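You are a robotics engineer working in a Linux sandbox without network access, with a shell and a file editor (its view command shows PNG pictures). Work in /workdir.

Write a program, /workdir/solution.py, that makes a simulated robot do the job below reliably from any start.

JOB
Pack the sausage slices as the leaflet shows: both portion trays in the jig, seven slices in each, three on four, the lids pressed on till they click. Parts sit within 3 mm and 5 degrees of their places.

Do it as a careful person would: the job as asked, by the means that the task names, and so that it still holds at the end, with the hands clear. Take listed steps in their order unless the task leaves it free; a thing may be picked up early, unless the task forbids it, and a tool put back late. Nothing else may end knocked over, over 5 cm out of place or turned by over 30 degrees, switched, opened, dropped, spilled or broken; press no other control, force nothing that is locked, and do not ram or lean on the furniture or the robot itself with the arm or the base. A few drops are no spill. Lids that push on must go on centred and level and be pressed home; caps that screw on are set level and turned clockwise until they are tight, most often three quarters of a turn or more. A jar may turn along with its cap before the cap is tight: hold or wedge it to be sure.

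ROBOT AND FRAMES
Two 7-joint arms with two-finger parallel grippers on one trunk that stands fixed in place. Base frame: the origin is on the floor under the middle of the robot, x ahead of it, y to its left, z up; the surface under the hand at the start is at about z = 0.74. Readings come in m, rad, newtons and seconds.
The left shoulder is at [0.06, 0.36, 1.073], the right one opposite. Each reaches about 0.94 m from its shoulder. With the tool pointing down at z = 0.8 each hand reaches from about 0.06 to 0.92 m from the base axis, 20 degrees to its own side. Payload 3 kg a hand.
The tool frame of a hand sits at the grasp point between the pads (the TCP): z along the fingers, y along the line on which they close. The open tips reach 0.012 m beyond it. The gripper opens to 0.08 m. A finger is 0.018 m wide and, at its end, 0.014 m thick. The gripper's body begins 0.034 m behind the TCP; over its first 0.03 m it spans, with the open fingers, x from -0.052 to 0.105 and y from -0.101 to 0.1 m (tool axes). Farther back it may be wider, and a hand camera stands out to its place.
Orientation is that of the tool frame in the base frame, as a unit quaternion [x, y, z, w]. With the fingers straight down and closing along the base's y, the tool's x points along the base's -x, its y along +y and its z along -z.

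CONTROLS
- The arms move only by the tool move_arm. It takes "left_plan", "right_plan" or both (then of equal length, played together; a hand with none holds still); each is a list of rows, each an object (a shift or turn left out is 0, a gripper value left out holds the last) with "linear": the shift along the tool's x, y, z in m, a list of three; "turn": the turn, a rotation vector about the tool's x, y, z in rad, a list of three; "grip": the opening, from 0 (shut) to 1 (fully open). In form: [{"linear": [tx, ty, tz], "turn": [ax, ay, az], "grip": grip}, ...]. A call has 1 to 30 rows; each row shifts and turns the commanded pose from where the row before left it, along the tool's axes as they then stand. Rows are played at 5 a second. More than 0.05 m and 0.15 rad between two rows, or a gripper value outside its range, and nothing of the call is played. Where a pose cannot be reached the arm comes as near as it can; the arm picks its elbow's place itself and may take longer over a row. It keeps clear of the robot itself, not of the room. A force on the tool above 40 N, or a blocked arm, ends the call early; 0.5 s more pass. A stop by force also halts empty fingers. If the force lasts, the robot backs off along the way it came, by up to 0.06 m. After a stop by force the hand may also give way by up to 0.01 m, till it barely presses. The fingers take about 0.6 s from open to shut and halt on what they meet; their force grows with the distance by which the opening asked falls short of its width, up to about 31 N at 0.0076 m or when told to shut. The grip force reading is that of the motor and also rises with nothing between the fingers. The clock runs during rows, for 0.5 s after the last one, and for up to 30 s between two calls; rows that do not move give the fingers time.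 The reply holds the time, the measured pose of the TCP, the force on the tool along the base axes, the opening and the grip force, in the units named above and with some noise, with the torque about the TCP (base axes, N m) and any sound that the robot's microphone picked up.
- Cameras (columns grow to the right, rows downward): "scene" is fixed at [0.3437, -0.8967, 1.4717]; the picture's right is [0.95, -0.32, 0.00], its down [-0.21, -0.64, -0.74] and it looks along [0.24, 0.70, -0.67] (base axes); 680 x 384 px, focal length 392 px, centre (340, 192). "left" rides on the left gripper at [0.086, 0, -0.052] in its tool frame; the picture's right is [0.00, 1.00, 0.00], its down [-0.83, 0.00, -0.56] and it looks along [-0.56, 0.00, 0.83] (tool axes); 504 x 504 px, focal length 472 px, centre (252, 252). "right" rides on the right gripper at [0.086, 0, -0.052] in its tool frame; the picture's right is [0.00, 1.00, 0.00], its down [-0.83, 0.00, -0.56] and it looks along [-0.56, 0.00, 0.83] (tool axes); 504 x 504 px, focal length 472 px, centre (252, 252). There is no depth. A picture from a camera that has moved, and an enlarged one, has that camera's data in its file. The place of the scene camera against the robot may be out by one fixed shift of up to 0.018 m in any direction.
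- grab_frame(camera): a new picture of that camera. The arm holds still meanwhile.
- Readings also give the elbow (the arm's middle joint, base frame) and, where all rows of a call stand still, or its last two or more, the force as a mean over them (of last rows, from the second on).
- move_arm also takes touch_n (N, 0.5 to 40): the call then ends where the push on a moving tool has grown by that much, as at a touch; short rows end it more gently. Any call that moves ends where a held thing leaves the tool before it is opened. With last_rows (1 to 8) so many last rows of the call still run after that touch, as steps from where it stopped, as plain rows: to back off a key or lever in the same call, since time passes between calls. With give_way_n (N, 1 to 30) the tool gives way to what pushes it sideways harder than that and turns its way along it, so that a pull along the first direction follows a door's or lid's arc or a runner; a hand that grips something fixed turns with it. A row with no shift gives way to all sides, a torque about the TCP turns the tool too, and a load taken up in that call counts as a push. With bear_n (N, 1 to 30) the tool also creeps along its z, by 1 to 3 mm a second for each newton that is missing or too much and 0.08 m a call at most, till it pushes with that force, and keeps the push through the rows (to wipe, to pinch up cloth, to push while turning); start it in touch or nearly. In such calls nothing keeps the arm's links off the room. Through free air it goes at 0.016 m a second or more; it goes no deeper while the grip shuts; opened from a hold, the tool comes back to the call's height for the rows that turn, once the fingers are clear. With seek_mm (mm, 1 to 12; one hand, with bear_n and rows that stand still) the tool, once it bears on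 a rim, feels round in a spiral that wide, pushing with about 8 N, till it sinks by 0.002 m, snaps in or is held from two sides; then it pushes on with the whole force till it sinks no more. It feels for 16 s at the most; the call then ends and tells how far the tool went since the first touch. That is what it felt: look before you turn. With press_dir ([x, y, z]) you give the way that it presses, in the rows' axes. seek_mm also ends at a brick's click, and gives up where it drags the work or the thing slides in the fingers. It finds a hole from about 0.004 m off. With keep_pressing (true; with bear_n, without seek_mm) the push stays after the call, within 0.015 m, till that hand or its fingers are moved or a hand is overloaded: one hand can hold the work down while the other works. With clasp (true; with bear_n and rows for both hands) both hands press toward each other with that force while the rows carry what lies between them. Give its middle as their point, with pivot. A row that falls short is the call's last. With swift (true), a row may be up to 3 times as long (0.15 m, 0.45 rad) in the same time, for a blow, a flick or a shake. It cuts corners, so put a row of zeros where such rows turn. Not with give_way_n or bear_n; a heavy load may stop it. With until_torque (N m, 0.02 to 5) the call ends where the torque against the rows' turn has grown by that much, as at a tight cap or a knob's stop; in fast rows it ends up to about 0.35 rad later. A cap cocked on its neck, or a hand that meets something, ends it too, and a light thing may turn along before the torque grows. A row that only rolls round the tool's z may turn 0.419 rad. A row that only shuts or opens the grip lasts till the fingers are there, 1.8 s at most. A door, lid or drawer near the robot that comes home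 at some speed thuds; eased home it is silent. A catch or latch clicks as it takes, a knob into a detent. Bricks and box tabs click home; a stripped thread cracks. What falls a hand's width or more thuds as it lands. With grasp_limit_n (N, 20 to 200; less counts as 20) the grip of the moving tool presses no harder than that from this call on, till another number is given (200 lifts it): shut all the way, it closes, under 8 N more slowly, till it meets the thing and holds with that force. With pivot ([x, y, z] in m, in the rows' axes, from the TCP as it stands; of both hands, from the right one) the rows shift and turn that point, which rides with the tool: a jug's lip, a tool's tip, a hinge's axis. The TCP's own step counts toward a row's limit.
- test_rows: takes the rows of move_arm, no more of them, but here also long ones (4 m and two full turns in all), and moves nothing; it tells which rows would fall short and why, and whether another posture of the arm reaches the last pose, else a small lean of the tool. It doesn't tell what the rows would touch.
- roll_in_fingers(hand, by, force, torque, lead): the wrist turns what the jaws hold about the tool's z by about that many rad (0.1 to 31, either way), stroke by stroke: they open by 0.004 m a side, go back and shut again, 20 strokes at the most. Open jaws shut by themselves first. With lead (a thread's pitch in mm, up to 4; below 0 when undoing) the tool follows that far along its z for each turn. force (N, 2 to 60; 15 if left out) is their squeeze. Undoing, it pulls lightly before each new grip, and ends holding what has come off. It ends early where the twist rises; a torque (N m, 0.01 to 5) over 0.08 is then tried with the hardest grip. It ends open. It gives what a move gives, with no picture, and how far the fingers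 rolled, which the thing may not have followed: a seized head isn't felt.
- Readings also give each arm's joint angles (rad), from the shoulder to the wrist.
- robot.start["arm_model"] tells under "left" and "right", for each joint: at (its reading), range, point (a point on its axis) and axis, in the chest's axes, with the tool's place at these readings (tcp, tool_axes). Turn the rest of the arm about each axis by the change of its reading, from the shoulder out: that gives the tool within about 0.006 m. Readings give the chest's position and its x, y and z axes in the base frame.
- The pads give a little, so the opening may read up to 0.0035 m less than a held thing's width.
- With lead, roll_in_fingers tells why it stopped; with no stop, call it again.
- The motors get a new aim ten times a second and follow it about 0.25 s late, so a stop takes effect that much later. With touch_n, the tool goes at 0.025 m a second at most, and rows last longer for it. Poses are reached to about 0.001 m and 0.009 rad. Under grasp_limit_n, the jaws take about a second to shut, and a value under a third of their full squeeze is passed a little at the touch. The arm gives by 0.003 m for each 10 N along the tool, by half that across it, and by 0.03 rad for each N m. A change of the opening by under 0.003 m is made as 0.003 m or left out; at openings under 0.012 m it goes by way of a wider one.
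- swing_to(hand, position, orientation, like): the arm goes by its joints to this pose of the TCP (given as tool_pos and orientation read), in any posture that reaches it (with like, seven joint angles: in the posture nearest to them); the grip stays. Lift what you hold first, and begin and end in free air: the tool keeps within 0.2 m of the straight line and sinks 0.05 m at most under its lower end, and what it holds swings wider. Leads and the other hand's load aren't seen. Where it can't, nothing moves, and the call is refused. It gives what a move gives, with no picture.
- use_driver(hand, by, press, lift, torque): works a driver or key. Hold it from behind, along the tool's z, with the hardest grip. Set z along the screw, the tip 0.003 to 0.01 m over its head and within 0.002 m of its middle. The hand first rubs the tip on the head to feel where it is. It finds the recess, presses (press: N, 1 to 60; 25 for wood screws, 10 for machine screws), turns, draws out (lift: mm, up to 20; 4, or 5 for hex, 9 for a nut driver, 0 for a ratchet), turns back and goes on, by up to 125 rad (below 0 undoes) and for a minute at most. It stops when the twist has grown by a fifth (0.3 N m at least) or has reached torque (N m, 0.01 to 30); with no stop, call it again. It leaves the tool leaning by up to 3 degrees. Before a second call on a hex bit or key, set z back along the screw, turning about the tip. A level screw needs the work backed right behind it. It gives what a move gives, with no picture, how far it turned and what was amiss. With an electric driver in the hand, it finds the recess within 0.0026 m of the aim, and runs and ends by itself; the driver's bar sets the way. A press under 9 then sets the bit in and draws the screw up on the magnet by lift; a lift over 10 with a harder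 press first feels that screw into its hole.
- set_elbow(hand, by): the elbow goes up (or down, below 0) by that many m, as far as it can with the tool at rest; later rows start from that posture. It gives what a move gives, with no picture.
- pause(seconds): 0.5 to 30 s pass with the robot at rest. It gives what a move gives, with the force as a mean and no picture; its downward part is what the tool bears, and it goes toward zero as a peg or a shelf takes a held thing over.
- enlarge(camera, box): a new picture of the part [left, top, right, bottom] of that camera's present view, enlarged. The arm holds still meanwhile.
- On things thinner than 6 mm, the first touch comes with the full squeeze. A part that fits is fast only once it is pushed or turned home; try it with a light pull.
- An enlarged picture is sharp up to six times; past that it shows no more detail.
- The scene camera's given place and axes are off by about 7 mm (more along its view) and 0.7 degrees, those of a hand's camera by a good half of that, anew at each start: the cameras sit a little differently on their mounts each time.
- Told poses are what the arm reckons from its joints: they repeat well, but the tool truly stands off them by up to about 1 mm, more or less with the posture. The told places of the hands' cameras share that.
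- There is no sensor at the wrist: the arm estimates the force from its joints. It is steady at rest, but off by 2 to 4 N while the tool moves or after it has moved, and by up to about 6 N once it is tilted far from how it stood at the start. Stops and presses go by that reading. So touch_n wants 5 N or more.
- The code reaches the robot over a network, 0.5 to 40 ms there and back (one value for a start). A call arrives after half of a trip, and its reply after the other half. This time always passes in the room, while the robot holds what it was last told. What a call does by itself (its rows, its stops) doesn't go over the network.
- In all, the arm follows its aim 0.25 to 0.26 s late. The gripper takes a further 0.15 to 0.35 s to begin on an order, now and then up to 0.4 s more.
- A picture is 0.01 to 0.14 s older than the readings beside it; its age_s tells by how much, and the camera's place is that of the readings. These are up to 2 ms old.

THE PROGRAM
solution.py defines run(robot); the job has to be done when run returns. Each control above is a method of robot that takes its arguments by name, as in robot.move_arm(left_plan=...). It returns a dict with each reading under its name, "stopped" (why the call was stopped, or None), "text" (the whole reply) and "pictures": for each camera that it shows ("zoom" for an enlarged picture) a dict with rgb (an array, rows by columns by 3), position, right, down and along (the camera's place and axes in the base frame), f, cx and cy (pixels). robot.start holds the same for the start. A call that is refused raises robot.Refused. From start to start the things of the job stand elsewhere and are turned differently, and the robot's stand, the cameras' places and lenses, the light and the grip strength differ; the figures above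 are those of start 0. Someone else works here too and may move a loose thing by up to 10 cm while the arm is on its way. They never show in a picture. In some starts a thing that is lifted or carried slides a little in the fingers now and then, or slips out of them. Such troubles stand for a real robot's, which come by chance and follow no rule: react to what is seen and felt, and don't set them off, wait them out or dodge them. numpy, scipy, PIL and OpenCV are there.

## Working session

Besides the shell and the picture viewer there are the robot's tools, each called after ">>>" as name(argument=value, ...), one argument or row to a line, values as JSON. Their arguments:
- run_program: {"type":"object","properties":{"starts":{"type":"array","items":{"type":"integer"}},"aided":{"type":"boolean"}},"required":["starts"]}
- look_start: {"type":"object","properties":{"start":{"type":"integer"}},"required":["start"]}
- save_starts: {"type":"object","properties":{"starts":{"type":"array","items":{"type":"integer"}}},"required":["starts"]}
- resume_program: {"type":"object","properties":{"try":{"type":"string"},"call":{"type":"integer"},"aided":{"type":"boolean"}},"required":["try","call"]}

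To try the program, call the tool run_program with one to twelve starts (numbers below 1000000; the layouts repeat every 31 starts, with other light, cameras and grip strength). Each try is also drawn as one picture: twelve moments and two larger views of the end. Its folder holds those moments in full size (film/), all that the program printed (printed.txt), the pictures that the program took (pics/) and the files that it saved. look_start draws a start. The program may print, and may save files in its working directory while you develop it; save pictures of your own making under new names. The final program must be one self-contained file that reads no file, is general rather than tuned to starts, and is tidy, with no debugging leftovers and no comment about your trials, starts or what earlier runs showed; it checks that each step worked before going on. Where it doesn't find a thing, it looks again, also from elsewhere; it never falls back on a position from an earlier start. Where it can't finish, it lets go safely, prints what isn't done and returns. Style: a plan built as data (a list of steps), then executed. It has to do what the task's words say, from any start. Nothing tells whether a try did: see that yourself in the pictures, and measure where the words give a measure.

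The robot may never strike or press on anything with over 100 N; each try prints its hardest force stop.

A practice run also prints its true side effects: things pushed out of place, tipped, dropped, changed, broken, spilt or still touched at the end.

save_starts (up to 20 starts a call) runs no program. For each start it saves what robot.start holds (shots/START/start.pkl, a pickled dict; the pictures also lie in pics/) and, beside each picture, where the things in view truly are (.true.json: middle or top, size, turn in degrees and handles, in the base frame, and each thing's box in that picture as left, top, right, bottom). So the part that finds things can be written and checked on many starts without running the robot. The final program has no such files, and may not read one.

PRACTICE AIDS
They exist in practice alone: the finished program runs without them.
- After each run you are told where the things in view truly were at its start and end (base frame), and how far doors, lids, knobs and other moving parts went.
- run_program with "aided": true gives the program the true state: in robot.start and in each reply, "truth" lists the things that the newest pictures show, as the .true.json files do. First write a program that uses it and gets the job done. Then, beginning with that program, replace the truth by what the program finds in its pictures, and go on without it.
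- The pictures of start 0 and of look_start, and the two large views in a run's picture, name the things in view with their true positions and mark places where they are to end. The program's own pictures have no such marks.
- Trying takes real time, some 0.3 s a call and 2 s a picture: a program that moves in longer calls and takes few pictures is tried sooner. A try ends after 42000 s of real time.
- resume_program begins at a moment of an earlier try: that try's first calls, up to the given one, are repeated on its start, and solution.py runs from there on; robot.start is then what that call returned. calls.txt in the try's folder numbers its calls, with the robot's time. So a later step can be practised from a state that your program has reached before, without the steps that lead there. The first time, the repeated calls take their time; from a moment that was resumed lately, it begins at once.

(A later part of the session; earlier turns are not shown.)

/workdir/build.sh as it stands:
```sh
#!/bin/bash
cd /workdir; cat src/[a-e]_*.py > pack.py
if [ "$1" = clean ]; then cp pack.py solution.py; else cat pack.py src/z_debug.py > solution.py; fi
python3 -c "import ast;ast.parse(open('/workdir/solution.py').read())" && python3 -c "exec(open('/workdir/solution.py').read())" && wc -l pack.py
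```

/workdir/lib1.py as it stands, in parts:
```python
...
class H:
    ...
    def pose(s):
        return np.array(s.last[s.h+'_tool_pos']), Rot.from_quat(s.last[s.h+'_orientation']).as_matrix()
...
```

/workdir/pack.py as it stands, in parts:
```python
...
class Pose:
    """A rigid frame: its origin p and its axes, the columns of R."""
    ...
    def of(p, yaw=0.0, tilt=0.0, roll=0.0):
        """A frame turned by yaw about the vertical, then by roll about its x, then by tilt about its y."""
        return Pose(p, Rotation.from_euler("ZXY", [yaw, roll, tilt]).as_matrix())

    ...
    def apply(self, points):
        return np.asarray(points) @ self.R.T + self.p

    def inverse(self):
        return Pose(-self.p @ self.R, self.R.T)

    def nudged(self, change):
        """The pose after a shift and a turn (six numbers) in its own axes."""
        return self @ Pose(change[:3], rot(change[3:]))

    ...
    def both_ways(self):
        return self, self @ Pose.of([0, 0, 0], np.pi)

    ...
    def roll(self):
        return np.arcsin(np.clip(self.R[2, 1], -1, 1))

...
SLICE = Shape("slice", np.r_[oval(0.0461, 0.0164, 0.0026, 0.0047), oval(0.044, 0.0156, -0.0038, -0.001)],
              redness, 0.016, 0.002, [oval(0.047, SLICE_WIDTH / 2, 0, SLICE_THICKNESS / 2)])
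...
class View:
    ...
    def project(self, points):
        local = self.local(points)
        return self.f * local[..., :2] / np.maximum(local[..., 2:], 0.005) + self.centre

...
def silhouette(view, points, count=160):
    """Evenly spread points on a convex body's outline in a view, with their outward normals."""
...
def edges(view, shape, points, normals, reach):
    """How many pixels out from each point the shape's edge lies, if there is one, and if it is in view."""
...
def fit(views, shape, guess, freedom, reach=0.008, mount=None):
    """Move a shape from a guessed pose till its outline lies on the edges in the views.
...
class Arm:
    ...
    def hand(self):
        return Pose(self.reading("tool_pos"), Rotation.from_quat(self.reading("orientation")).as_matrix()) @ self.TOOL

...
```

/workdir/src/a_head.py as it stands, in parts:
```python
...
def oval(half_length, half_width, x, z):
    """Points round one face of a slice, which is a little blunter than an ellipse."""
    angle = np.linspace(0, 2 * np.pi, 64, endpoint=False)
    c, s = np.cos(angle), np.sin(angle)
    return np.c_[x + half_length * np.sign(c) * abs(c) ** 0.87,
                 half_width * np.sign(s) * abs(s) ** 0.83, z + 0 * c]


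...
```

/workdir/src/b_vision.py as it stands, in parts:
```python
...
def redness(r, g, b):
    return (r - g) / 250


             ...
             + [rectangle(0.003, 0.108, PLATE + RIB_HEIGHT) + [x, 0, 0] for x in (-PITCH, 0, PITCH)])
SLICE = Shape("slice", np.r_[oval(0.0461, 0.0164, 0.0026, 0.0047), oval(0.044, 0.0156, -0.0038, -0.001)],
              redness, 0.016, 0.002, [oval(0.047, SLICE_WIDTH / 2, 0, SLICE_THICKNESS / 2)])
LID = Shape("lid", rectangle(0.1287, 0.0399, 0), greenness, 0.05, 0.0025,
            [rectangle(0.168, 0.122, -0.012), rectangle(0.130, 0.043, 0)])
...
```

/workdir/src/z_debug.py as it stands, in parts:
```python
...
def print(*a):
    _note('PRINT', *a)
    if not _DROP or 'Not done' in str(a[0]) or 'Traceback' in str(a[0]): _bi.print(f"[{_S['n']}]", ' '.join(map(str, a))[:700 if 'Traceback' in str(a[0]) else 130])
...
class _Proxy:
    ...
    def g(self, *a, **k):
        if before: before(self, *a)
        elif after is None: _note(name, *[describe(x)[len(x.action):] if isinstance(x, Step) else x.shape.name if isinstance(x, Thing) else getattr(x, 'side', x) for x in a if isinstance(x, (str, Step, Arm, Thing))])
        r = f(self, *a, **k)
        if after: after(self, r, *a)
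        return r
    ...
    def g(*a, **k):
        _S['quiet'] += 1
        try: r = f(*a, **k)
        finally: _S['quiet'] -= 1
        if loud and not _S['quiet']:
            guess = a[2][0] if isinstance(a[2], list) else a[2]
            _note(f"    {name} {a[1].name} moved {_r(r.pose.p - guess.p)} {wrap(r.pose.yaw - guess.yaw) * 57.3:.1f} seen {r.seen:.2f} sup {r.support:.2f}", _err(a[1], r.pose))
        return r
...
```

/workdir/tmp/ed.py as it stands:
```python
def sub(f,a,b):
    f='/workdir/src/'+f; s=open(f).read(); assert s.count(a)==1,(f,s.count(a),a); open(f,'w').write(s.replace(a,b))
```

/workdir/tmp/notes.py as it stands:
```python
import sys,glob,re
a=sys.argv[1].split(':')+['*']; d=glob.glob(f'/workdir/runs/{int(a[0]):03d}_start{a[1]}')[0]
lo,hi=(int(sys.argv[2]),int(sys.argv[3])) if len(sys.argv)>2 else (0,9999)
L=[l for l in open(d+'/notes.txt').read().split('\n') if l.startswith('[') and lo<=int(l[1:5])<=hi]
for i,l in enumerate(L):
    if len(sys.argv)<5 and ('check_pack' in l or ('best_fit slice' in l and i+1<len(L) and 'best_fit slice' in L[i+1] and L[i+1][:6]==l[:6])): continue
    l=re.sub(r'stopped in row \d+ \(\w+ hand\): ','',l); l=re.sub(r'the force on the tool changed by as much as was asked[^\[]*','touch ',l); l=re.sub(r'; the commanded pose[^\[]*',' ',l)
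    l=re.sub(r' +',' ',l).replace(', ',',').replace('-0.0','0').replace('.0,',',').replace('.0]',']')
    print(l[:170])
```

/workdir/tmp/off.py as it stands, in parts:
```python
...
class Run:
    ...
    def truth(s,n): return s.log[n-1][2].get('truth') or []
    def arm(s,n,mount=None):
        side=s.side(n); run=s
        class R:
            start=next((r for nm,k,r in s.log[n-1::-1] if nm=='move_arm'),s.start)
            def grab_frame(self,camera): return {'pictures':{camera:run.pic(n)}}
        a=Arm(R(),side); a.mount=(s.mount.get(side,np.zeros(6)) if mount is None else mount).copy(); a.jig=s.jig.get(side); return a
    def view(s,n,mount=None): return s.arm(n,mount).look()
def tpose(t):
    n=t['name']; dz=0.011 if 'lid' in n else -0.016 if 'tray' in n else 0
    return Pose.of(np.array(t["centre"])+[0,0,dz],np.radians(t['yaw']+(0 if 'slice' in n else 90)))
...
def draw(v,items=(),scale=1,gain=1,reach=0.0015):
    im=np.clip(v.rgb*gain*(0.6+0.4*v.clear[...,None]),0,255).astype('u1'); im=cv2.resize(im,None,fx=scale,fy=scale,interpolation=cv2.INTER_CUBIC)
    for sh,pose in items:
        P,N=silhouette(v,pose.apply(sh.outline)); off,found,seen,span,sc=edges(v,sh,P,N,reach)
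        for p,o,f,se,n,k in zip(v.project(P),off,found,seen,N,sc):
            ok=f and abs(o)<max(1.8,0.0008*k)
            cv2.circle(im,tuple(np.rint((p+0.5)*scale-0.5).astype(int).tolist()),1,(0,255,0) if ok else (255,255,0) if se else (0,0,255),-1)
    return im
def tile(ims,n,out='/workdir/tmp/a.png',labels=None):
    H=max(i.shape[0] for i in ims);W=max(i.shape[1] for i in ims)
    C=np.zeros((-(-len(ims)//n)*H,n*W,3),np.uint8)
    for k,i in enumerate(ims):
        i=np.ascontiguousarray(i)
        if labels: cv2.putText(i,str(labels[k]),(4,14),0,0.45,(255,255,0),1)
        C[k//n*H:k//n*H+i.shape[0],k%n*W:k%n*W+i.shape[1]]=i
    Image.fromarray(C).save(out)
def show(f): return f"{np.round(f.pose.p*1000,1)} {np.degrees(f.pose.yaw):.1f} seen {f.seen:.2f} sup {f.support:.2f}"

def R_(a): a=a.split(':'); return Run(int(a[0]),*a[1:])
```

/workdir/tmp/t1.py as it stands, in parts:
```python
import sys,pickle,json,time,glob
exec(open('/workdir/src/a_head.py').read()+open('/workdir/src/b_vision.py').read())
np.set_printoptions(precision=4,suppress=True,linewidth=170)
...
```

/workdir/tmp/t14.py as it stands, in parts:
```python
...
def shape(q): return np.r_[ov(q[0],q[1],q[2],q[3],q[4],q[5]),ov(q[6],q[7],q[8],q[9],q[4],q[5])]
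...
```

```bash
cd /workdir/tmp && nproc && free -g | head -2 && cat > feat.py <<'E'
from off import *
import off, re
from multiprocessing import Pool
cv2.setNumThreads(1)
def items():
    out=[]
    for a in ('9','10:0','10:2','10:3','10:4','12:0'):
        r=R_(a); N=r.notes
        if a=='12:0':
            spots=[int(l[1:5]) for l in N if 'measure slice' in l]
            hands=[int(l[1:5]) for l in N if '  fit slice' in l]
            insp=sorted({int(l[1:5]) for l in N if 'best_fit slice' in l})
        else:
            spots=[int(l[1:5]) for l in N if 'spot slice' in l]
            hands=[int(l[1:5]) for i,l in enumerate(N) if 'fit slice' in l and any('pinch' in x for x in N[i-2:i])]
            insp=[int(l[1:5]) for l in N if 'polish tray' in l][2::2]
        surv=[n for n in r.file if 48<n<78][::2]
        out+=[(a,k,n) for k,ns in (('spot',spots),('hand',hands),('insp',insp),('surv',surv)) for n in ns if n in r.file]
    return out
RUNS={}
def get(a):
    if a not in RUNS: RUNS[a]=R_(a)
    return RUNS[a]
def one(it):
    a,kind,n=it; r=get(a); v=r.view(n); arm=r.arm(n); res=[]
    T=[t for t in r.truth(n) if 'slice' in t['name'] and t['tilt']<2]
    T.sort(key=lambda t:np.linalg.norm(v.project(np.array(t['centre']))-252) if kind!='hand' else np.linalg.norm(arm.hand.p-t['centre']))
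    rng=np.random.default_rng(n)
    if kind=='insp': T=[t for t in T if abs(t['centre'][1]-v.camera.apply([0,0,.215])[1])<0.06 and t['centre'][0]<0.7]; T=[t for t in T if not any(u['centre'][2]>t['centre'][2]+.005 and abs(u['centre'][0]-t['centre'][0])<0.03 for u in T)]
    for t in T[:1 if kind in('hand','spot') else 3]:
        p=tpose(t); g=p@Pose.of([*rng.normal(0,.001,2),0],rng.normal(0,.02))
        if kind=='hand' and np.linalg.norm(arm.hand.p-p.p)>0.02: continue
        row={}
        for name,(sh,ed) in VAR.items():
            if ed: off.edges=ed
            else: off.edges=EDG
            if kind=='hand': f=fit([v],sh,g,[0.005,0.001,0.0002,0,0.003,0.03],0.006); b=f
            elif kind=='insp': f=fit([v],sh,g,[.006,.006,0,0,0,.1],0.005); b=fit([v],sh,g.both_ways()[1],[.006,.006,0,0,0,.1],0.005)
            else: f=fit([v],sh,g,[.01,.01,0,0,0,.15],0.01); b=fit([v],sh,g.both_ways()[1],[.01,.01,0,0,0,.15],0.01)
            e=p.inverse()@f.pose
            row[name]=[e.p[0]*1000,e.p[1]*1000,np.degrees(e.yaw),f.seen,f.support,f.support-b.support]
        if row[name][3]>(0.2 if kind=='hand' else 0.8):
            pol='A' if (p.R[:,0]@(p.p-v.camera.p))>0 else 'B'
            res.append((kind+(pol if kind in('spot','hand') else str(int(p.z>0.758)) if kind=='insp' else ''),a,n,row))
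    return res
EDG=edges
def evaluate(var,kinds=None):
    global VAR; VAR=var
    its=[i for i in items() if not kinds or i[1] in kinds]
    with Pool(4) as P: R=sum(P.map(one,its,chunksize=8),[])
    for kind in sorted({r[0] for r in R}):
        print(kind,sum(r[0]==kind for r in R))
        for name in var:
            A=np.array([r[3][name] for r in R if r[0]==kind])
            print(f"   {name:10s} x {A[:,0].mean():5.2f}±{A[:,0].std():.2f} max {abs(A[:,0]).max():.1f} y {A[:,1].mean():5.2f}±{A[:,1].std():.2f} yaw ±{A[:,2].std():.2f} sup {A[:,4].mean():.2f} min {A[:,4].min():.2f} margin {A[:,5].mean():.2f} min {A[:,5].min():.2f} wrong {(A[:,5]<0).sum()}")
    return R
if __name__=='__main__':
    evaluate({'lin':(SLICE,None),
      'norm30':(SLICE._replace(feature=lambda r,g,b:(r-g)/(r+g+30),contrast=0.02),None),
      'norm80':(SLICE._replace(feature=lambda r,g,b:(r-g)/(r+g+80),contrast=0.016),None),
      'r1.2g':(SLICE._replace(feature=lambda r,g,b:(r-1.2*g)/250),None)})
E
time python3 feat.py
```

```text
2
               total        used        free      shared  buff/cache   available
Mem:               3           0           3           0           0           3
handA 17
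   lin        x -0.52±1.32 max 3.5 y -0.43±0.52 yaw ±0.95 sup 0.62 min 0.42 margin 0.00 min 0.00 wrong 0
   norm30     x -0.75±1.09 max 2.8 y -0.51±0.43 yaw ±0.61 sup 0.73 min 0.56 margin 0.00 min 0.00 wrong 0
   norm80     x -0.68±1.23 max 3.3 y -0.50±0.46 yaw ±0.71 sup 0.72 min 0.55 margin 0.00 min 0.00 wrong 0
   r1.2g      x -0.62±1.05 max 3.3 y -0.37±0.48 yaw ±0.83 sup 0.70 min 0.56 margin 0.00 min 0.00 wrong 0
handB 53
   lin        x -0.03±0.78 max 1.9 y -0.08±0.66 yaw ±0.84 sup 0.92 min 0.73 margin 0.00 min 0.00 wrong 0
   norm30     x  0.02±0.78 max 1.7 y -0.20±0.72 yaw ±0.90 sup 0.90 min 0.77 margin 0.00 min 0.00 wrong 0
   norm80     x  0.00±0.77 max 1.7 y -0.17±0.70 yaw ±0.90 sup 0.91 min 0.78 margin 0.00 min 0.00 wrong 0
   r1.2g      x  0.01±0.77 max 1.7 y -0.18±0.74 yaw ±0.93 sup 0.90 min 0.74 margin 0.00 min 0.00 wrong 0
insp0 68
   lin        x -0.13±0.95 max 2.6 y -0.08±0.56 yaw ±0.37 sup 0.91 min 0.82 margin 0.03 min -0.04 wrong 17
   norm30     x -0.12±0.95 max 2.3 y  0.14±0.57 yaw ±0.43 sup 0.82 min 0.67 margin 0.00 min -0.07 wrong 34
   norm80     x -0.10±0.96 max 2.3 y  0.09±0.54 yaw ±0.39 sup 0.86 min 0.76 margin 0.01 min -0.07 wrong 27
   r1.2g      x -0.08±0.90 max 2.6 y  0.05±0.52 yaw ±0.42 sup 0.87 min 0.79 margin 0.02 min -0.06 wrong 28
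insp1 32
   lin        x  0.24±0.81 max 2.2 y -0.48±0.90 yaw ±0.34 sup 0.89 min 0.85 margin 0.05 min -0.03 wrong 5
   norm30     x  0.32±0.88 max 1.8 y -0.20±0.80 yaw ±0.52 sup 0.81 min 0.65 margin 0.03 min -0.05 wrong 8
   norm80     x  0.30±0.86 max 1.9 y -0.25±0.83 yaw ±0.47 sup 0.85 min 0.73 margin 0.02 min -0.06 wrong 9
   r1.2g      x  0.09±0.73 max 2.1 y -0.28±0.83 yaw ±0.35 sup 0.89 min 0.78 margin 0.03 min -0.07 wrong 8
spotA 30
   lin        x  0.30±1.09 max 2.2 y  0.04±0.53 yaw ±0.37 sup 0.86 min 0.80 margin 0.02 min -0.11 wrong 15
   norm30     x -0.28±0.96 max 2.3 y  0.15±0.52 yaw ±0.28 sup 0.87 min 0.80 margin 0.10 min 0.00 wrong 0
   norm80     x -0.27±0.95 max 2.3 y  0.15±0.52 yaw ±0.29 sup 0.86 min 0.78 margin 0.11 min 0.00 wrong 0
   r1.2g      x -0.56±0.91 max 2.5 y  0.20±0.51 yaw ±0.27 sup 0.82 min 0.74 margin 0.10 min 0.03 wrong 0
spotB 61
   lin        x  0.57±0.57 max 2.0 y  0.09±0.91 yaw ±0.35 sup 0.97 min 0.92 margin 0.18 min 0.09 wrong 0
   norm30     x  0.60±0.59 max 2.0 y  0.06±0.91 yaw ±0.35 sup 0.98 min 0.94 margin 0.18 min 0.10 wrong 0
   norm80     x  0.59±0.59 max 2.0 y  0.07±0.91 yaw ±0.35 sup 0.98 min 0.94 margin 0.18 min 0.11 wrong 0
   r1.2g      x  0.62±0.57 max 2.0 y  0.15±0.91 yaw ±0.35 sup 0.96 min 0.89 margin 0.15 min 0.01 wrong 0
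surv 55
   lin        x  0.04±1.04 max 2.3 y  0.23±1.20 yaw ±0.42 sup 0.99 min 0.95 margin 0.15 min 0.01 wrong 0
   norm30     x -0.07±1.20 max 2.3 y  0.19±1.11 yaw ±0.42 sup 0.99 min 0.96 margin 0.16 min 0.04 wrong 0
   norm80     x -0.07±1.17 max 2.2 y  0.19±1.12 yaw ±0.41 sup 0.99 min 0.96 margin 0.16 min 0.04 wrong 0
   r1.2g      x -0.14±1.12 max 2.0 y  0.21±1.10 yaw ±0.39 sup 0.99 min 0.97 margin 0.17 min 0.05 wrong 0
real	0m11.225s
user	0m20.753s
sys	0m0.993s
```

```bash
cd /workdir/tmp && cat > t20.py <<'E'
from feat import *
r=R_('12:0'); sh=SLICE._replace(feature=lambda r,g,b:(r-g)/(r+g+60),contrast=0.016); ims=[]
for n in (293,338,124,330,444,131):
    v=r.view(n); arm=r.arm(n)
    T=[t for t in r.truth(n) if 'slice' in t['name']]; t=min(T,key=lambda t:np.linalg.norm(arm.hand.p-t['centre']))
    f=fit([v],sh,tpose(t),[.003,.001,0.0002,0,0,.03],0.004); print(n,show(f))
    ims.append(draw(v,[(sh,f.pose)],1,2.2))
tile(ims,3)
E
python3 t20.py
```

```text
293 [766.2 275.  749.1] 175.3 seen 1.00 sup 0.83
338 [772.6 153.  749.1] -178.9 seen 1.00 sup 0.84
124 [ 767.3 -266.8  749.1] 1.7 seen 1.00 sup 0.98
330 [ 541.7 -156.5  791. ] -89.6 seen 0.34 sup 0.69
444 [618.7  -4.9 795. ] -89.1 seen 0.31 sup 0.60
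131 [ 540.7 -153.3  792. ] -89.7 seen 0.31 sup 0.96
```

View /workdir/tmp/a.png

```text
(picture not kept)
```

```bash
cd /workdir/tmp && cat > t21.py <<'E'
from feat import *
sh=SLICE._replace(feature=lambda r,g,b:(r-g)/(r+g+60),contrast=0.016)
D=[]
for i,(a,kind,n) in enumerate(items()):
    r=get(a); v=r.view(n); arm=r.arm(n)
    T=[t for t in r.truth(n) if 'slice' in t['name'] and t['tilt']<2]
    T.sort(key=lambda t:np.linalg.norm(v.project(np.array(t['centre']))-252) if kind!='hand' else np.linalg.norm(arm.hand.p-t['centre']))
    if kind=='insp':
        if any(t['centre'][2]>0.758 for t in T): continue
    for t in T[:1 if kind=='hand' else 2]:
        p=tpose(t)
        if kind=='hand' and np.linalg.norm(arm.hand.p-p.p)>0.02: continue
        s=SLICE if kind=='insp' else sh
        f=fit([v],s,p,[.002,.002,0,0,0,.03],0.004)
        if f.seen<(0.25 if kind=='hand' else 0.8) or f.support<0.5: continue
        pol='A' if (p.R[:,0]@(p.p-v.camera.p))>0 else 'B'
        P,N=silhouette(v,f.pose.apply(s.outline),96); off_,found,seen,span,sc=edges(v,s,P,N,0.005)
        E=(v.project(P)+off_[:,None]*N)[found]
        D.append((kind+(pol if kind in('spot','hand') else ''),a,n,v.camera.p,v.camera.R,v.f,v.centre,p.p,p.R,f.pose.p,f.pose.R,E,N[found],sc[found]))
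out=[]
for k in sorted({d[0] for d in D}):
    L=[d for d in D if d[0]==k]; L=L[::max(1,len(L)//18)]; print(k,len(L)); out+=L
pickle.dump(out,open('sl.pkl','wb'))
E
python3 t21.py && cat > t22.py <<'E'
from off import *
D=pickle.load(open('sl.pkl','rb'))
t=np.linspace(0,2*np.pi,96,endpoint=False); c,s=np.cos(t),np.sin(t)
def ov(a,b,x,z,e=1,e2=1): return np.c_[x+a*np.sign(c)*abs(c)**e,b*np.sign(s)*abs(s)**e2,z+0*c]
def res(P,d,pose):
    k,a,n,cp,cR,f,cc,pp,pR,qp,qR,E,N,sc=d
    L=(pose.apply(P)-cp)@cR; px=f*L[:,:2]/L[:,2:]+cc
    H=px[cv2.convexHull(px.astype('f4'),returnPoints=False)[:,0]]; S=np.roll(H,-1,0)-H; M=np.c_[S[:,1],-S[:,0]]; M/=np.linalg.norm(M,axis=1)[:,None]
    return (E@M.T-(H*M).sum(1)).max(1)/sc*1000
def solve(shape,q,its=7):
    q=np.array(q,float); poses=[Pose(d[9],d[10]) for d in D]; steps=np.where(abs(q)>0.2,.01,1e-4); n=len(q)
    for it in range(its):
        H=np.diag(1/(steps*15)**2); g=np.zeros(n); rr=[]; P=shape(q); Ps=[shape(q+np.eye(n)[j]*steps[j]) for j in range(n)]
        for i,d in enumerate(D):
            r0=res(P,d,poses[i]); w=1/(1+(r0/(0.4 if it>2 else 1.0))**2)
            Jp=np.array([(res(P,d,poses[i].nudged(np.eye(6)[j]*1e-4))-r0)/1e-4 for j in (0,1,5)]).T
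            Js=np.array([(res(Ps[j],d,poses[i])-r0)/steps[j] for j in range(n)]).T
            e=(Pose(d[7],d[8]).inverse()@poses[i]); e=np.r_[e.p[:2],e.yaw]; W0=np.diag([1/.0008**2,1/.0008**2,1/.012**2])*1.0
            A=Jp.T@(w[:,None]*Jp)+W0; B=Jp.T@(w[:,None]*Js); b=Jp.T@(w*r0)+W0@e
            H+=Js.T@(w[:,None]*Js)-B.T@np.linalg.solve(A,B); g+=Js.T@(w*r0)-B.T@np.linalg.solve(A,b)
            s=-np.linalg.solve(A,b); poses[i]=poses[i].nudged(np.array([s[0],s[1],0,0,0,s[2]])); rr.append(np.minimum(abs(r0),1.5).mean())
        if it<its-1: q=q-np.linalg.solve(H,g)
    print(np.round(q*1000,1))
    for kind in sorted({d[0] for d in D}):
        I=[i for i,d in enumerate(D) if d[0]==kind]; e=np.array([np.r_[(x:=Pose(D[i][7],D[i][8]).inverse()@poses[i]).p[:2]*1000,np.degrees(x.yaw)] for i in I])
        print('  ',kind,len(I),'res',np.round(np.mean([rr[i] for i in I]),3),'err',e.mean(0).round(2),e.std(0).round(2))
if __name__=='__main__':
    solve(lambda q:np.r_[ov(q[0],q[1],q[2],q[3],q[4],q[5]),ov(q[6],q[7],q[8],q[9],q[4],q[5])],[.0461,.0164,.0026,.0047,.87,.83,.044,.0156,-.0038,-.001],10)
    solve(lambda q:np.r_[ov(*q[:6]),ov(*q[6:])],[.0461,.0164,.0026,.0047,.87,.83,.044,.0156,-.0038,-.001,1,1],10)
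    solve(lambda q:np.r_[ov(q[0],q[1],q[2],q[3],q[4],q[5]),ov(q[0],q[1],-q[2],-q[3],q[4],q[5])],[.044,.0164,.004,.004,.95,.95],10)
    solve(lambda q:np.r_[ov(*q[:4]),ov(*q[4:8]),ov(*q[8:])],[.043,.015,.005,.005,.045,.0165,.003,.003,.045,.0165,-.004,-.004],10)
E
time python3 t22.py
```

```text
handA 17
handB 27
insp 23
spotA 21
spotB 24
surv 19
[ 46.4  16.4   2.6   4.8 886.1 831.7  46.5  15.8  -2.   -1.7]
   handA 17 res 0.708 err [ 0.02 -0.25 -0.05] [0.22 0.35 0.1 ]
   handB 27 res 0.437 err [-0.26 -0.21 -0.11] [0.54 0.34 0.13]
   insp 23 res 0.365 err [-0.02 -0.15 -0.18] [0.56 0.47 0.3 ]
   spotA 21 res 0.35 err [-0.01 -0.09 -0.29] [0.48 0.61 0.27]
   spotB 24 res 0.233 err [ 0.29  0.13 -0.11] [0.41 0.89 0.25]
   surv 19 res 0.348 err [ 0.03  0.44 -0.19] [0.65 0.91 0.19]
[  46.3   16.4    2.6    4.8  931.5  787.3   46.8   15.7   -2.3   -1.9  692.1 1145.8]
   handA 17 res 0.693 err [-0.  -0.2 -0.1] [0.28 0.32 0.08]
   handB 27 res 0.427 err [-0.27 -0.2  -0.11] [0.54 0.33 0.12]
   insp 23 res 0.361 err [-0.   -0.15 -0.17] [0.59 0.47 0.31]
   spotA 21 res 0.33 err [-0.04 -0.09 -0.28] [0.51 0.61 0.24]
   spotB 24 res 0.238 err [ 0.31  0.13 -0.11] [0.39 0.89 0.23]
   surv 19 res 0.349 err [ 0.05  0.45 -0.2 ] [0.63 0.92 0.18]
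[ 46.5  16.4   2.3   3.7 890.  826. ]
   handA 17 res 0.744 err [ 0.37 -0.4   0.06] [0.14 0.35 0.16]
   handB 27 res 0.426 err [-0.53 -0.15 -0.1 ] [0.45 0.31 0.12]
   insp 23 res 0.398 err [ 0.21 -0.41 -0.07] [0.57 0.73 0.31]
   spotA 21 res 0.426 err [ 0.67 -0.16 -0.11] [0.38 0.87 0.32]
   spotB 24 res 0.278 err [ 0.09  0.13 -0.21] [0.37 0.97 0.22]
   surv 19 res 0.396 err [ 0.33  0.25 -0.09] [0.48 0.96 0.25]
[29.  15.  20.3  5.  45.3 16.7 -0.2  4.3 39.9 15.9 -9.4 -1.3]
   handA 17 res 0.71 err [ 0.02 -0.18 -0.11] [0.27 0.32 0.07]
   handB 27 res 0.453 err [-0.21 -0.2  -0.11] [0.51 0.32 0.14]
   insp 23 res 0.393 err [-0.03 -0.19 -0.11] [0.49 0.45 0.31]
   spotA 21 res 0.313 err [-0.05 -0.1  -0.27] [0.54 0.58 0.24]
   spotB 24 res 0.317 err [ 0.29  0.15 -0.1 ] [0.35 0.87 0.21]
   surv 19 res 0.385 err [ 0.03  0.46 -0.21] [0.62 0.91 0.21]
real	0m7.399s
user	0m7.349s
sys	0m0.060s
```

```bash
cd /workdir/tmp && cat > t23.py <<'E'
from off import *
D=pickle.load(open('sl.pkl','rb'))
ims=[]
for kind,z in (('spotA',.002),('handA',.002),('spotB',.002),('handB',.002),('insp',.002),('surv',.002)):
    im=np.zeros((300,750,3),'u1')
    for x in range(-50,51,5): cv2.line(im,(375+x*7,0),(375+x*7,299),(50,50,50))
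    for y in range(-20,21,5): cv2.line(im,(0,150+y*7),(749,150+y*7),(50,50,50))
    for k,a,n,cp,cR,f,cc,pp,pR,qp,qR,E,N,sc in D:
        if k!=kind: continue
        pose=Pose(qp,qR).inverse(); o=pose.apply(cp); d=np.c_[(E-cc)/f,np.ones(len(E))]@cR.T@pose.R.T
        P=o+d*((z-o[2])/d[:,2])[:,None]
        for x,y,_ in P*7000: cv2.circle(im,(int(375+x),int(150+y)),1,(0,255,0),-1)
    ims.append(im)
tile(ims,2,labels=['spotA','handA','spotB','handB','insp','surv'])
E
python3 t23.py
```

```text
(no output)
```

View /workdir/tmp/a.png

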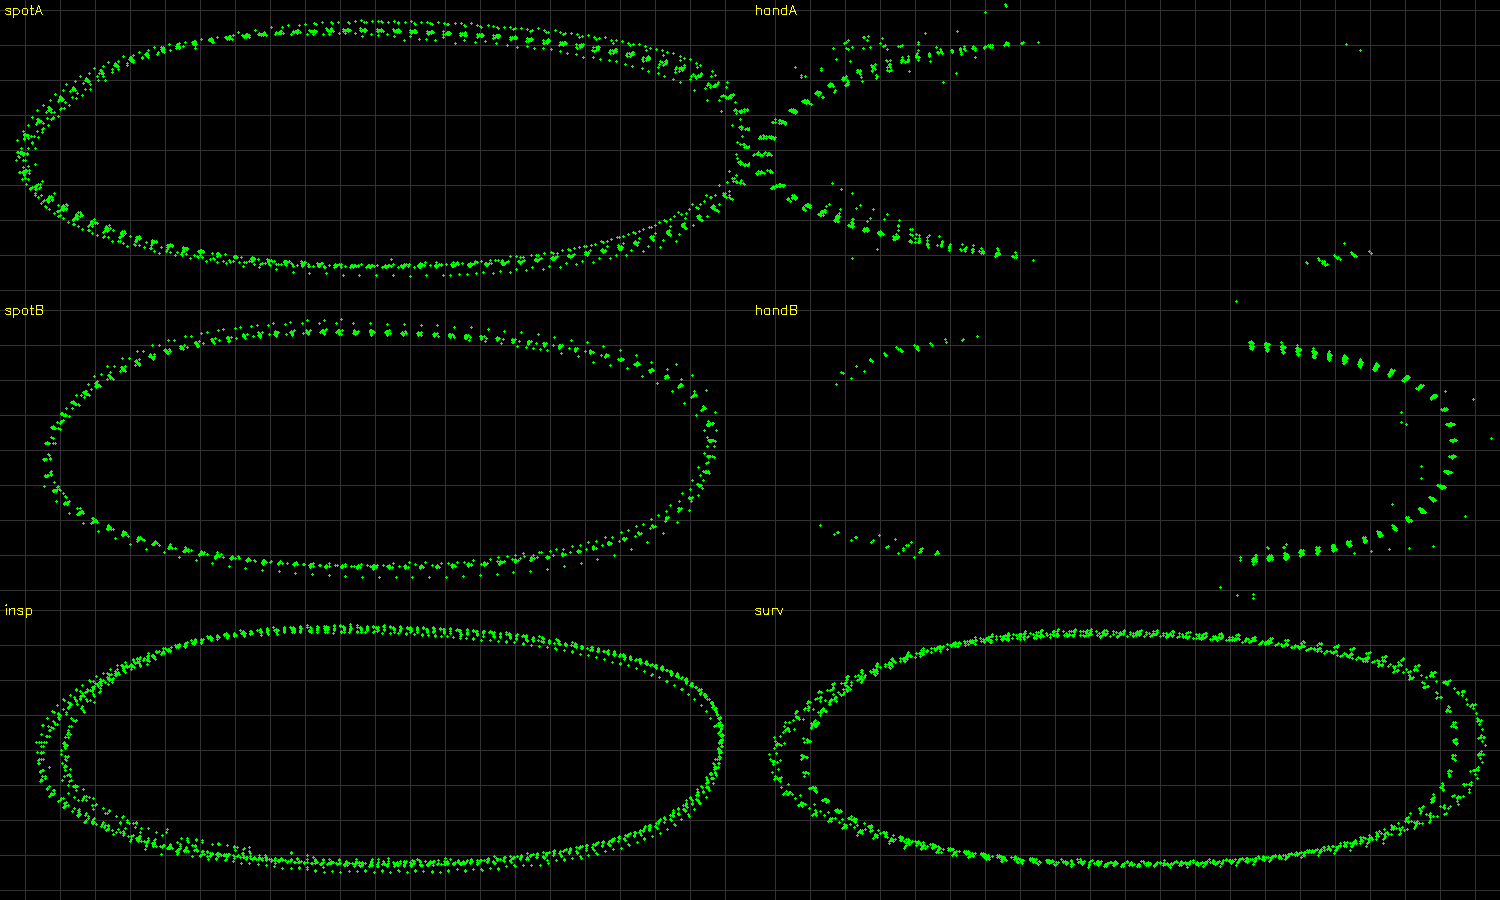

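```bash
cd /workdir/tmp && cat > t24.py <<'E'
from t22 import *
def ring(a,b,x,z,h,y=0):
    r=1+sum(h[2*i]*20*np.cos(k*t)+h[2*i+1]*20*np.sin(k*t) for i,k in enumerate(range(2,2+len(h)//2)))
    return np.c_[x+a*r*c,y+b*r*s,z+0*c]
solve(lambda q:np.r_[ring(q[0],q[1],q[2],q[3],q[8:]),ring(q[4],q[5],q[6],q[7],q[8:])],[.0461,.0164,.0026,.0047,.046,.0164,-.003,-.003]+[0]*8,12)
solve(lambda q:np.r_[ring(q[0],q[1],q[2],q[3],q[6:]),ring(q[0],q[1],q[4],q[5],q[6:])],[.0461,.0164,.0026,.0047,-.003,-.003]+[0]*6,12)
solve(lambda q:np.r_[ring(q[0],q[1],q[2],q[3],q[6:]),ring(q[0],q[1],q[4],q[5],q[6:])],[.0461,.0164,.0026,.0047,-.003,-.003]+[0]*10,12)
E
time python3 t24.py
```

```text
[47.  17.   2.7  4.9 47.4 16.5 -1.8 -1.4  0.6 -0.4  0.2  0.2 -1.2 -0.7 -0.4  0.1]
   handA 17 res 0.663 err [-0.08 -0.38  0.06] [0.39 0.29 0.09]
   handB 27 res 0.379 err [-0.24  0.04  0.03] [0.58 0.33 0.14]
   insp 23 res 0.263 err [-0.08 -0.17  0.05] [0.73 0.45 0.27]
   spotA 21 res 0.227 err [-0.13 -0.14 -0.05] [0.65 0.61 0.25]
   spotB 24 res 0.119 err [0.39 0.14 0.07] [0.49 0.89 0.25]
   surv 19 res 0.258 err [ 0.16  0.5  -0.07] [0.73 0.94 0.17]
[48.2 16.5  2.8  5.  -1.7 -0.9 -0.7 -0.4  0.   0.2 -1.2 -0.7]
   handA 17 res 0.759 err [-0.04 -0.4   0.09] [0.27 0.28 0.07]
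   handB 27 res 0.386 err [-0.19 -0.01  0.01] [0.58 0.33 0.14]
   insp 23 res 0.283 err [-0.09 -0.22  0.06] [0.69 0.5  0.27]
   spotA 21 res 0.291 err [-0.07 -0.15 -0.06] [0.62 0.61 0.24]
   spotB 24 res 0.164 err [0.38 0.13 0.05] [0.48 0.9  0.23]
   surv 19 res 0.288 err [ 0.05  0.44 -0.06] [0.82 0.95 0.17]
[48.4 16.4  2.7  5.  -1.9 -1.  -0.9 -0.4  0.1  0.2 -1.1 -0.7 -0.4  0.1  0.1  0. ]
   handA 17 res 0.727 err [-0.13 -0.43  0.08] [0.32 0.26 0.08]
   handB 27 res 0.358 err [-0.19  0.02  0.03] [0.59 0.33 0.14]
   insp 23 res 0.267 err [-0.06 -0.21  0.07] [0.73 0.49 0.28]
   spotA 21 res 0.235 err [-0.12 -0.14 -0.06] [0.64 0.63 0.24]
   spotB 24 res 0.14 err [0.41 0.13 0.05] [0.48 0.9  0.23]
   surv 19 res 0.273 err [ 0.12  0.46 -0.06] [0.76 0.94 0.18]
real	0m8.633s
user	0m8.442s
sys	0m0.057s
```

```bash
cd /workdir/tmp && cat > t25.py <<'E'
from t22 import *
def ring(a,b,x,z,h):
    r=1+20*(h[0]*np.sin(2*t)+h[1]*np.sin(3*t)+h[2]*np.cos(4*t)+h[3]*np.sin(4*t)+h[4]*np.cos(5*t))
    return np.c_[x+a*r*c,b*r*s,z+0*c]
solve(lambda q:np.r_[ring(q[0],q[1],q[2],q[3],q[8:]),ring(q[4],q[5],q[6],q[7],q[8:])],[.0475,.0168,.0027,.0049,.048,.0164,-.002,-.002]+[0]*5,14)
solve(lambda q:np.r_[ring(q[0],q[1],q[2],.005,q[6:]),ring(q[3],q[4],q[5],-.005,q[6:])],[.0475,.0168,.0027,.048,.0164,-.002]+[0]*5,14)
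solve(lambda q:np.r_[ring(q[0],q[1],q[2],.005,q[6:]),ring(q[3],q[4],q[5],-.003,q[6:])],[.0475,.0168,.0027,.048,.0164,-.002]+[0]*5,14)
E
time python3 t25.py
```

```text
[47.6 16.8  2.6  4.9 48.  16.4 -1.6 -1.3 -0.4  0.2 -1.2 -0.7 -0.4]
   handA 17 res 0.645 err [-0.09 -0.37  0.04] [0.41 0.3  0.09]
   handB 27 res 0.398 err [-0.26  0.03  0.03] [0.56 0.32 0.14]
   insp 23 res 0.267 err [-0.07 -0.19  0.03] [0.73 0.47 0.28]
   spotA 21 res 0.247 err [-0.17 -0.14 -0.1 ] [0.66 0.61 0.24]
   spotB 24 res 0.121 err [0.41 0.14 0.04] [0.49 0.9  0.25]
   surv 19 res 0.259 err [ 0.16  0.49 -0.09] [0.73 0.94 0.17]
[47.6 16.8  2.8 46.5 15.7 -2.8 -0.3  0.1 -1.2 -0.6 -0.4]
   handA 17 res 0.583 err [ 0.3  -0.24 -0.02] [0.36 0.35 0.1 ]
   handB 27 res 0.412 err [-0.27  0.03  0.03] [0.56 0.32 0.13]
   insp 23 res 0.319 err [-0.34 -0.18  0.05] [0.64 0.45 0.26]
   spotA 21 res 0.332 err [-0.01 -0.18 -0.09] [0.56 0.74 0.46]
   spotB 24 res 0.125 err [0.33 0.13 0.  ] [0.49 0.9  0.25]
   surv 19 res 0.324 err [0.1  0.49 0.  ] [0.69 0.93 0.32]
[47.6 16.8  2.8 47.3 16.1 -2.2 -0.3  0.2 -1.2 -0.6 -0.4]
   handA 17 res 0.579 err [ 0.13 -0.29  0.02] [0.4  0.35 0.1 ]
   handB 27 res 0.406 err [-0.25  0.03  0.03] [0.56 0.32 0.14]
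   insp 23 res 0.28 err [-0.24 -0.19  0.06] [0.71 0.46 0.3 ]
   spotA 21 res 0.275 err [-0.07 -0.16 -0.1 ] [0.62 0.67 0.34]
   spotB 24 res 0.122 err [0.34 0.13 0.02] [0.49 0.9  0.25]
   surv 19 res 0.291 err [ 0.18  0.49 -0.04] [0.68 0.94 0.26]
real	0m9.100s
user	0m8.471s
sys	0m0.062s
```

```bash
cd /workdir/tmp && cat > t26.py <<'E'
from feat import *
t=np.linspace(0,2*np.pi,64,endpoint=False)
def ring(a,b,x,z):
    r=1-0.008*np.sin(2*t)+0.004*np.sin(3*t)-0.024*np.cos(4*t)-0.014*np.sin(4*t)-0.008*np.cos(5*t)
    return np.c_[x+a*r*np.cos(t),b*r*np.sin(t),z+0*t]
S1=SLICE._replace(outline=np.r_[ring(.0476,.0168,.0027,.005),ring(.0477,.0163,-.0019,-.002)])
evaluate({'lin':(S1,None),
      'norm30':(S1._replace(feature=lambda r,g,b:(r-g)/(r+g+30),contrast=0.02),None),
      'norm80':(S1._replace(feature=lambda r,g,b:(r-g)/(r+g+80),contrast=0.016),None),
      'norm150':(S1._replace(feature=lambda r,g,b:(r-g)/(r+g+150),contrast=0.014),None)})
E
time python3 t26.py
```

```text
handA 17
   lin        x -0.32±0.71 max 1.6 y -0.48±0.55 yaw ±0.76 sup 0.72 min 0.48 margin 0.00 min 0.00 wrong 0
   norm30     x -0.27±0.74 max 1.4 y -0.48±0.48 yaw ±0.69 sup 0.82 min 0.65 margin 0.00 min 0.00 wrong 0
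   norm80     x -0.28±0.72 max 1.3 y -0.49±0.46 yaw ±0.62 sup 0.81 min 0.66 margin 0.00 min 0.00 wrong 0
   norm150    x -0.40±0.77 max 1.5 y -0.49±0.50 yaw ±0.67 sup 0.78 min 0.61 margin 0.00 min 0.00 wrong 0
handB 53
   lin        x -0.13±0.76 max 1.9 y -0.01±0.61 yaw ±0.80 sup 0.96 min 0.83 margin 0.00 min 0.00 wrong 0
   norm30     x -0.08±0.75 max 1.9 y -0.08±0.71 yaw ±0.94 sup 0.94 min 0.81 margin 0.00 min 0.00 wrong 0
   norm80     x -0.09±0.75 max 1.9 y -0.05±0.68 yaw ±0.90 sup 0.94 min 0.79 margin 0.00 min 0.00 wrong 0
   norm150    x -0.10±0.75 max 1.9 y -0.03±0.65 yaw ±0.86 sup 0.95 min 0.84 margin 0.00 min 0.00 wrong 0
insp0 68
   lin        x -0.31±0.91 max 2.5 y -0.18±0.58 yaw ±0.39 sup 0.97 min 0.89 margin 0.08 min 0.01 wrong 0
   norm30     x -0.30±0.94 max 2.6 y -0.08±0.59 yaw ±0.47 sup 0.92 min 0.75 margin 0.07 min -0.03 wrong 4
   norm80     x -0.29±0.93 max 2.6 y -0.11±0.58 yaw ±0.46 sup 0.95 min 0.85 margin 0.08 min -0.03 wrong 3
   norm150    x -0.29±0.93 max 2.6 y -0.13±0.57 yaw ±0.44 sup 0.97 min 0.92 margin 0.08 min -0.01 wrong 2
insp1 32
   lin        x  0.00±0.75 max 2.2 y -0.46±0.90 yaw ±0.30 sup 0.92 min 0.86 margin 0.06 min -0.00 wrong 1
   norm30     x  0.13±0.80 max 2.1 y -0.39±0.82 yaw ±0.54 sup 0.88 min 0.71 margin 0.06 min 0.02 wrong 0
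   norm80     x  0.12±0.78 max 2.1 y -0.42±0.86 yaw ±0.46 sup 0.91 min 0.80 margin 0.07 min 0.03 wrong 0
   norm150    x  0.11±0.76 max 2.1 y -0.43±0.87 yaw ±0.42 sup 0.93 min 0.82 margin 0.07 min 0.02 wrong 0
spotA 30
   lin        x -0.20±1.05 max 2.9 y  0.04±0.53 yaw ±0.28 sup 0.93 min 0.86 margin 0.11 min -0.05 wrong 4
   norm30     x -0.37±1.06 max 2.7 y  0.03±0.52 yaw ±0.28 sup 0.96 min 0.91 margin 0.19 min 0.05 wrong 0
   norm80     x -0.38±1.05 max 2.7 y  0.04±0.52 yaw ±0.28 sup 0.96 min 0.90 margin 0.19 min 0.04 wrong 0
   norm150    x -0.37±1.05 max 2.7 y  0.04±0.52 yaw ±0.28 sup 0.95 min 0.90 margin 0.20 min 0.05 wrong 0
spotB 61
   lin        x  0.54±0.63 max 2.0 y  0.06±0.91 yaw ±0.33 sup 1.00 min 0.99 margin 0.24 min 0.17 wrong 0
   norm30     x  0.62±0.65 max 2.1 y  0.05±0.91 yaw ±0.34 sup 1.00 min 0.98 margin 0.25 min 0.17 wrong 0
   norm80     x  0.60±0.65 max 2.1 y  0.05±0.91 yaw ±0.33 sup 1.00 min 0.99 margin 0.25 min 0.17 wrong 0
   norm150    x  0.58±0.64 max 2.1 y  0.05±0.91 yaw ±0.33 sup 1.00 min 0.99 margin 0.24 min 0.17 wrong 0
surv 55
   lin        x  0.17±0.97 max 2.2 y  0.26±1.22 yaw ±0.48 sup 0.98 min 0.92 margin 0.16 min 0.02 wrong 0
   norm30     x  0.17±1.05 max 2.4 y  0.24±1.14 yaw ±0.46 sup 0.99 min 0.96 margin 0.17 min 0.05 wrong 0
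   norm80     x  0.16±1.04 max 2.3 y  0.24±1.15 yaw ±0.45 sup 0.99 min 0.96 margin 0.18 min 0.05 wrong 0
   norm150    x  0.16±1.02 max 2.3 y  0.25±1.16 yaw ±0.44 sup 0.99 min 0.96 margin 0.18 min 0.06 wrong 0
real	0m17.087s
user	0m27.981s
sys	0m1.318s
```

```bash
cd /workdir/tmp && python3 - <<'E'
from ed import sub
sub('a_head.py','''    """Points round one face of a slice, which is a little blunter than an ellipse."""
    angle = np.linspace(0, 2 * np.pi, 64, endpoint=False)
    c, s = np.cos(angle), np.sin(angle)
    return np.c_[x + half_length * np.sign(c) * abs(c) ** 0.87,
                 half_width * np.sign(s) * abs(s) ** 0.83, z + 0 * c]
''','''    """Points round one face of a slice: an ellipse with the slight bulges that a sausage has."""
    t = np.linspace(0, 2 * np.pi, 64, endpoint=False)
    bulge = 1 - 0.008 * np.sin(2 * t) + 0.004 * np.sin(3 * t) - 0.028 * np.cos(4 * t - 0.53) - 0.008 * np.cos(5 * t)
    return np.c_[x + half_length * bulge * np.cos(t), half_width * bulge * np.sin(t), z + 0 * t]
''')
sub('b_vision.py','return (r - g) / 250','return (r - g) / (r + g + 150)')
sub('b_vision.py','''np.r_[oval(0.0461, 0.0164, 0.0026, 0.0047), oval(0.044, 0.0156, -0.0038, -0.001)],
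              redness, 0.016,''','''np.r_[oval(0.0476, 0.0168, 0.0027, 0.005), oval(0.0477, 0.0163, -0.0019, -0.002)],
              redness, 0.014,''')
E
cd .. && ./build.sh && cd tmp && python3 notes.py 12:0 484 600 && cat > t27.py <<'E'
from off import *
r=R_('12:0'); ims=[]
ns=[int(l[1:5]) for l in r.notes if ' lid moved' in l][:6]
for n in ns:
    v=r.view(n); arm=r.arm(n)
    T=[t for t in r.truth(n) if 'lid' in t['name']]; t=min(T,key=lambda t:np.linalg.norm(arm.hand.p-t['centre']))
    f=fit([v],LID,tpose(t),[.003,.003,0.0002,0,0,.03],0.004); print(n,show(f))
    ims.append(draw(v,[(LID,f.pose)],1,1.2))
tile(ims,3,labels=ns)
E
python3 t27.py
```

```text
1167 pack.py
[ 484] measure tray moved [-0.2,0.1,0] 0.1 seen 0.99 sup 0.99 ERR [-0.8,-1.1,0.3] -0.1 tilt 0/0
[ 484] best_fit slice moved [0.8,0.4,0] -0.9 seen 1.00 sup 0.92 ERR [-1,-1.7,-0.7] -1.0 tilt 0/0
[ 484] set_lid right
[ 487] measure lid moved [0.6,-0.7,0] 0.0 seen 1.00 sup 1.00 
[ 490] measure lid moved [-0.4,-0.8,0] 0.0 seen 1.00 sup 0.55 
[ 490] grasp right [540,-544,764] [26,0,0] open 0.062 hold [0,0,-2]
[ 493] pinch 0.0391 5.9
[ 496] fit lid moved [0,0.8,0] -0.3 seen 0.36 sup 0.67 
[ 503] fit lid moved [0,-0.5,0.6] 0.2 seen 1.00 sup 0.97 
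[ 503] press_lid right
[ 505] right STOP touch [582.2,-155.1,805.9] [-2.2,-0.4,1.9] 0.0138
[ 514] right ['heard: snap'] [582.8,-154.8,804.4] [-5.8,-1.3,20] 0.0138
[ 518] measure lid moved [0.4,-0.4,0] 0.3 seen 1.00 sup 0.85 
[ 518] set_lid left
[ 521] measure lid moved [-0.4,-0.4,0] 0 seen 1.00 sup 0.99 
[ 525] measure lid moved [0,-0.6,0] 0 seen 1.00 sup 0.61 
[ 525] grasp left [564,379,764] [172,0,0] open 0.062 hold [0,0,-2]
[ 529] pinch 0.0389 5.8
[ 532] fit lid moved [-0.9,0.3,0] 0.1 seen 0.37 sup 0.66 
[ 538] fit lid moved [-0.1,-0.6,1.1] -0.3 seen 1.00 sup 0.99 
[ 538] press_lid left
[ 540] left STOP touch [580.8,-3.8,805.5] [-0.9,0.4,1.5] 0.0139
[ 550] left ['heard: snap'] [581,-4,804] [-4.8,4.2,18.2] 0.0139
[ 554] measure lid moved [-0.6,-0.3,0] -0.2 seen 1.00 sup 0.87 
[ 555] real 692 s drops 0Traceback (most recent call last):
  File "/workdir/tmp/t27.py", line 6, in <module>
    T=[t for t in r.truth(n) if 'lid' in t['name']]; t=min(T,key=lambda t:np.linalg.norm(arm.hand.p-t['centre']))
                                                       ~~~^^^^^^^^^^^^^^^^^^^^^^^^^^^^^^^^^^^^^^^^^^^^^^^^^^^^^^^
ValueError: min() iterable argument is empty
```

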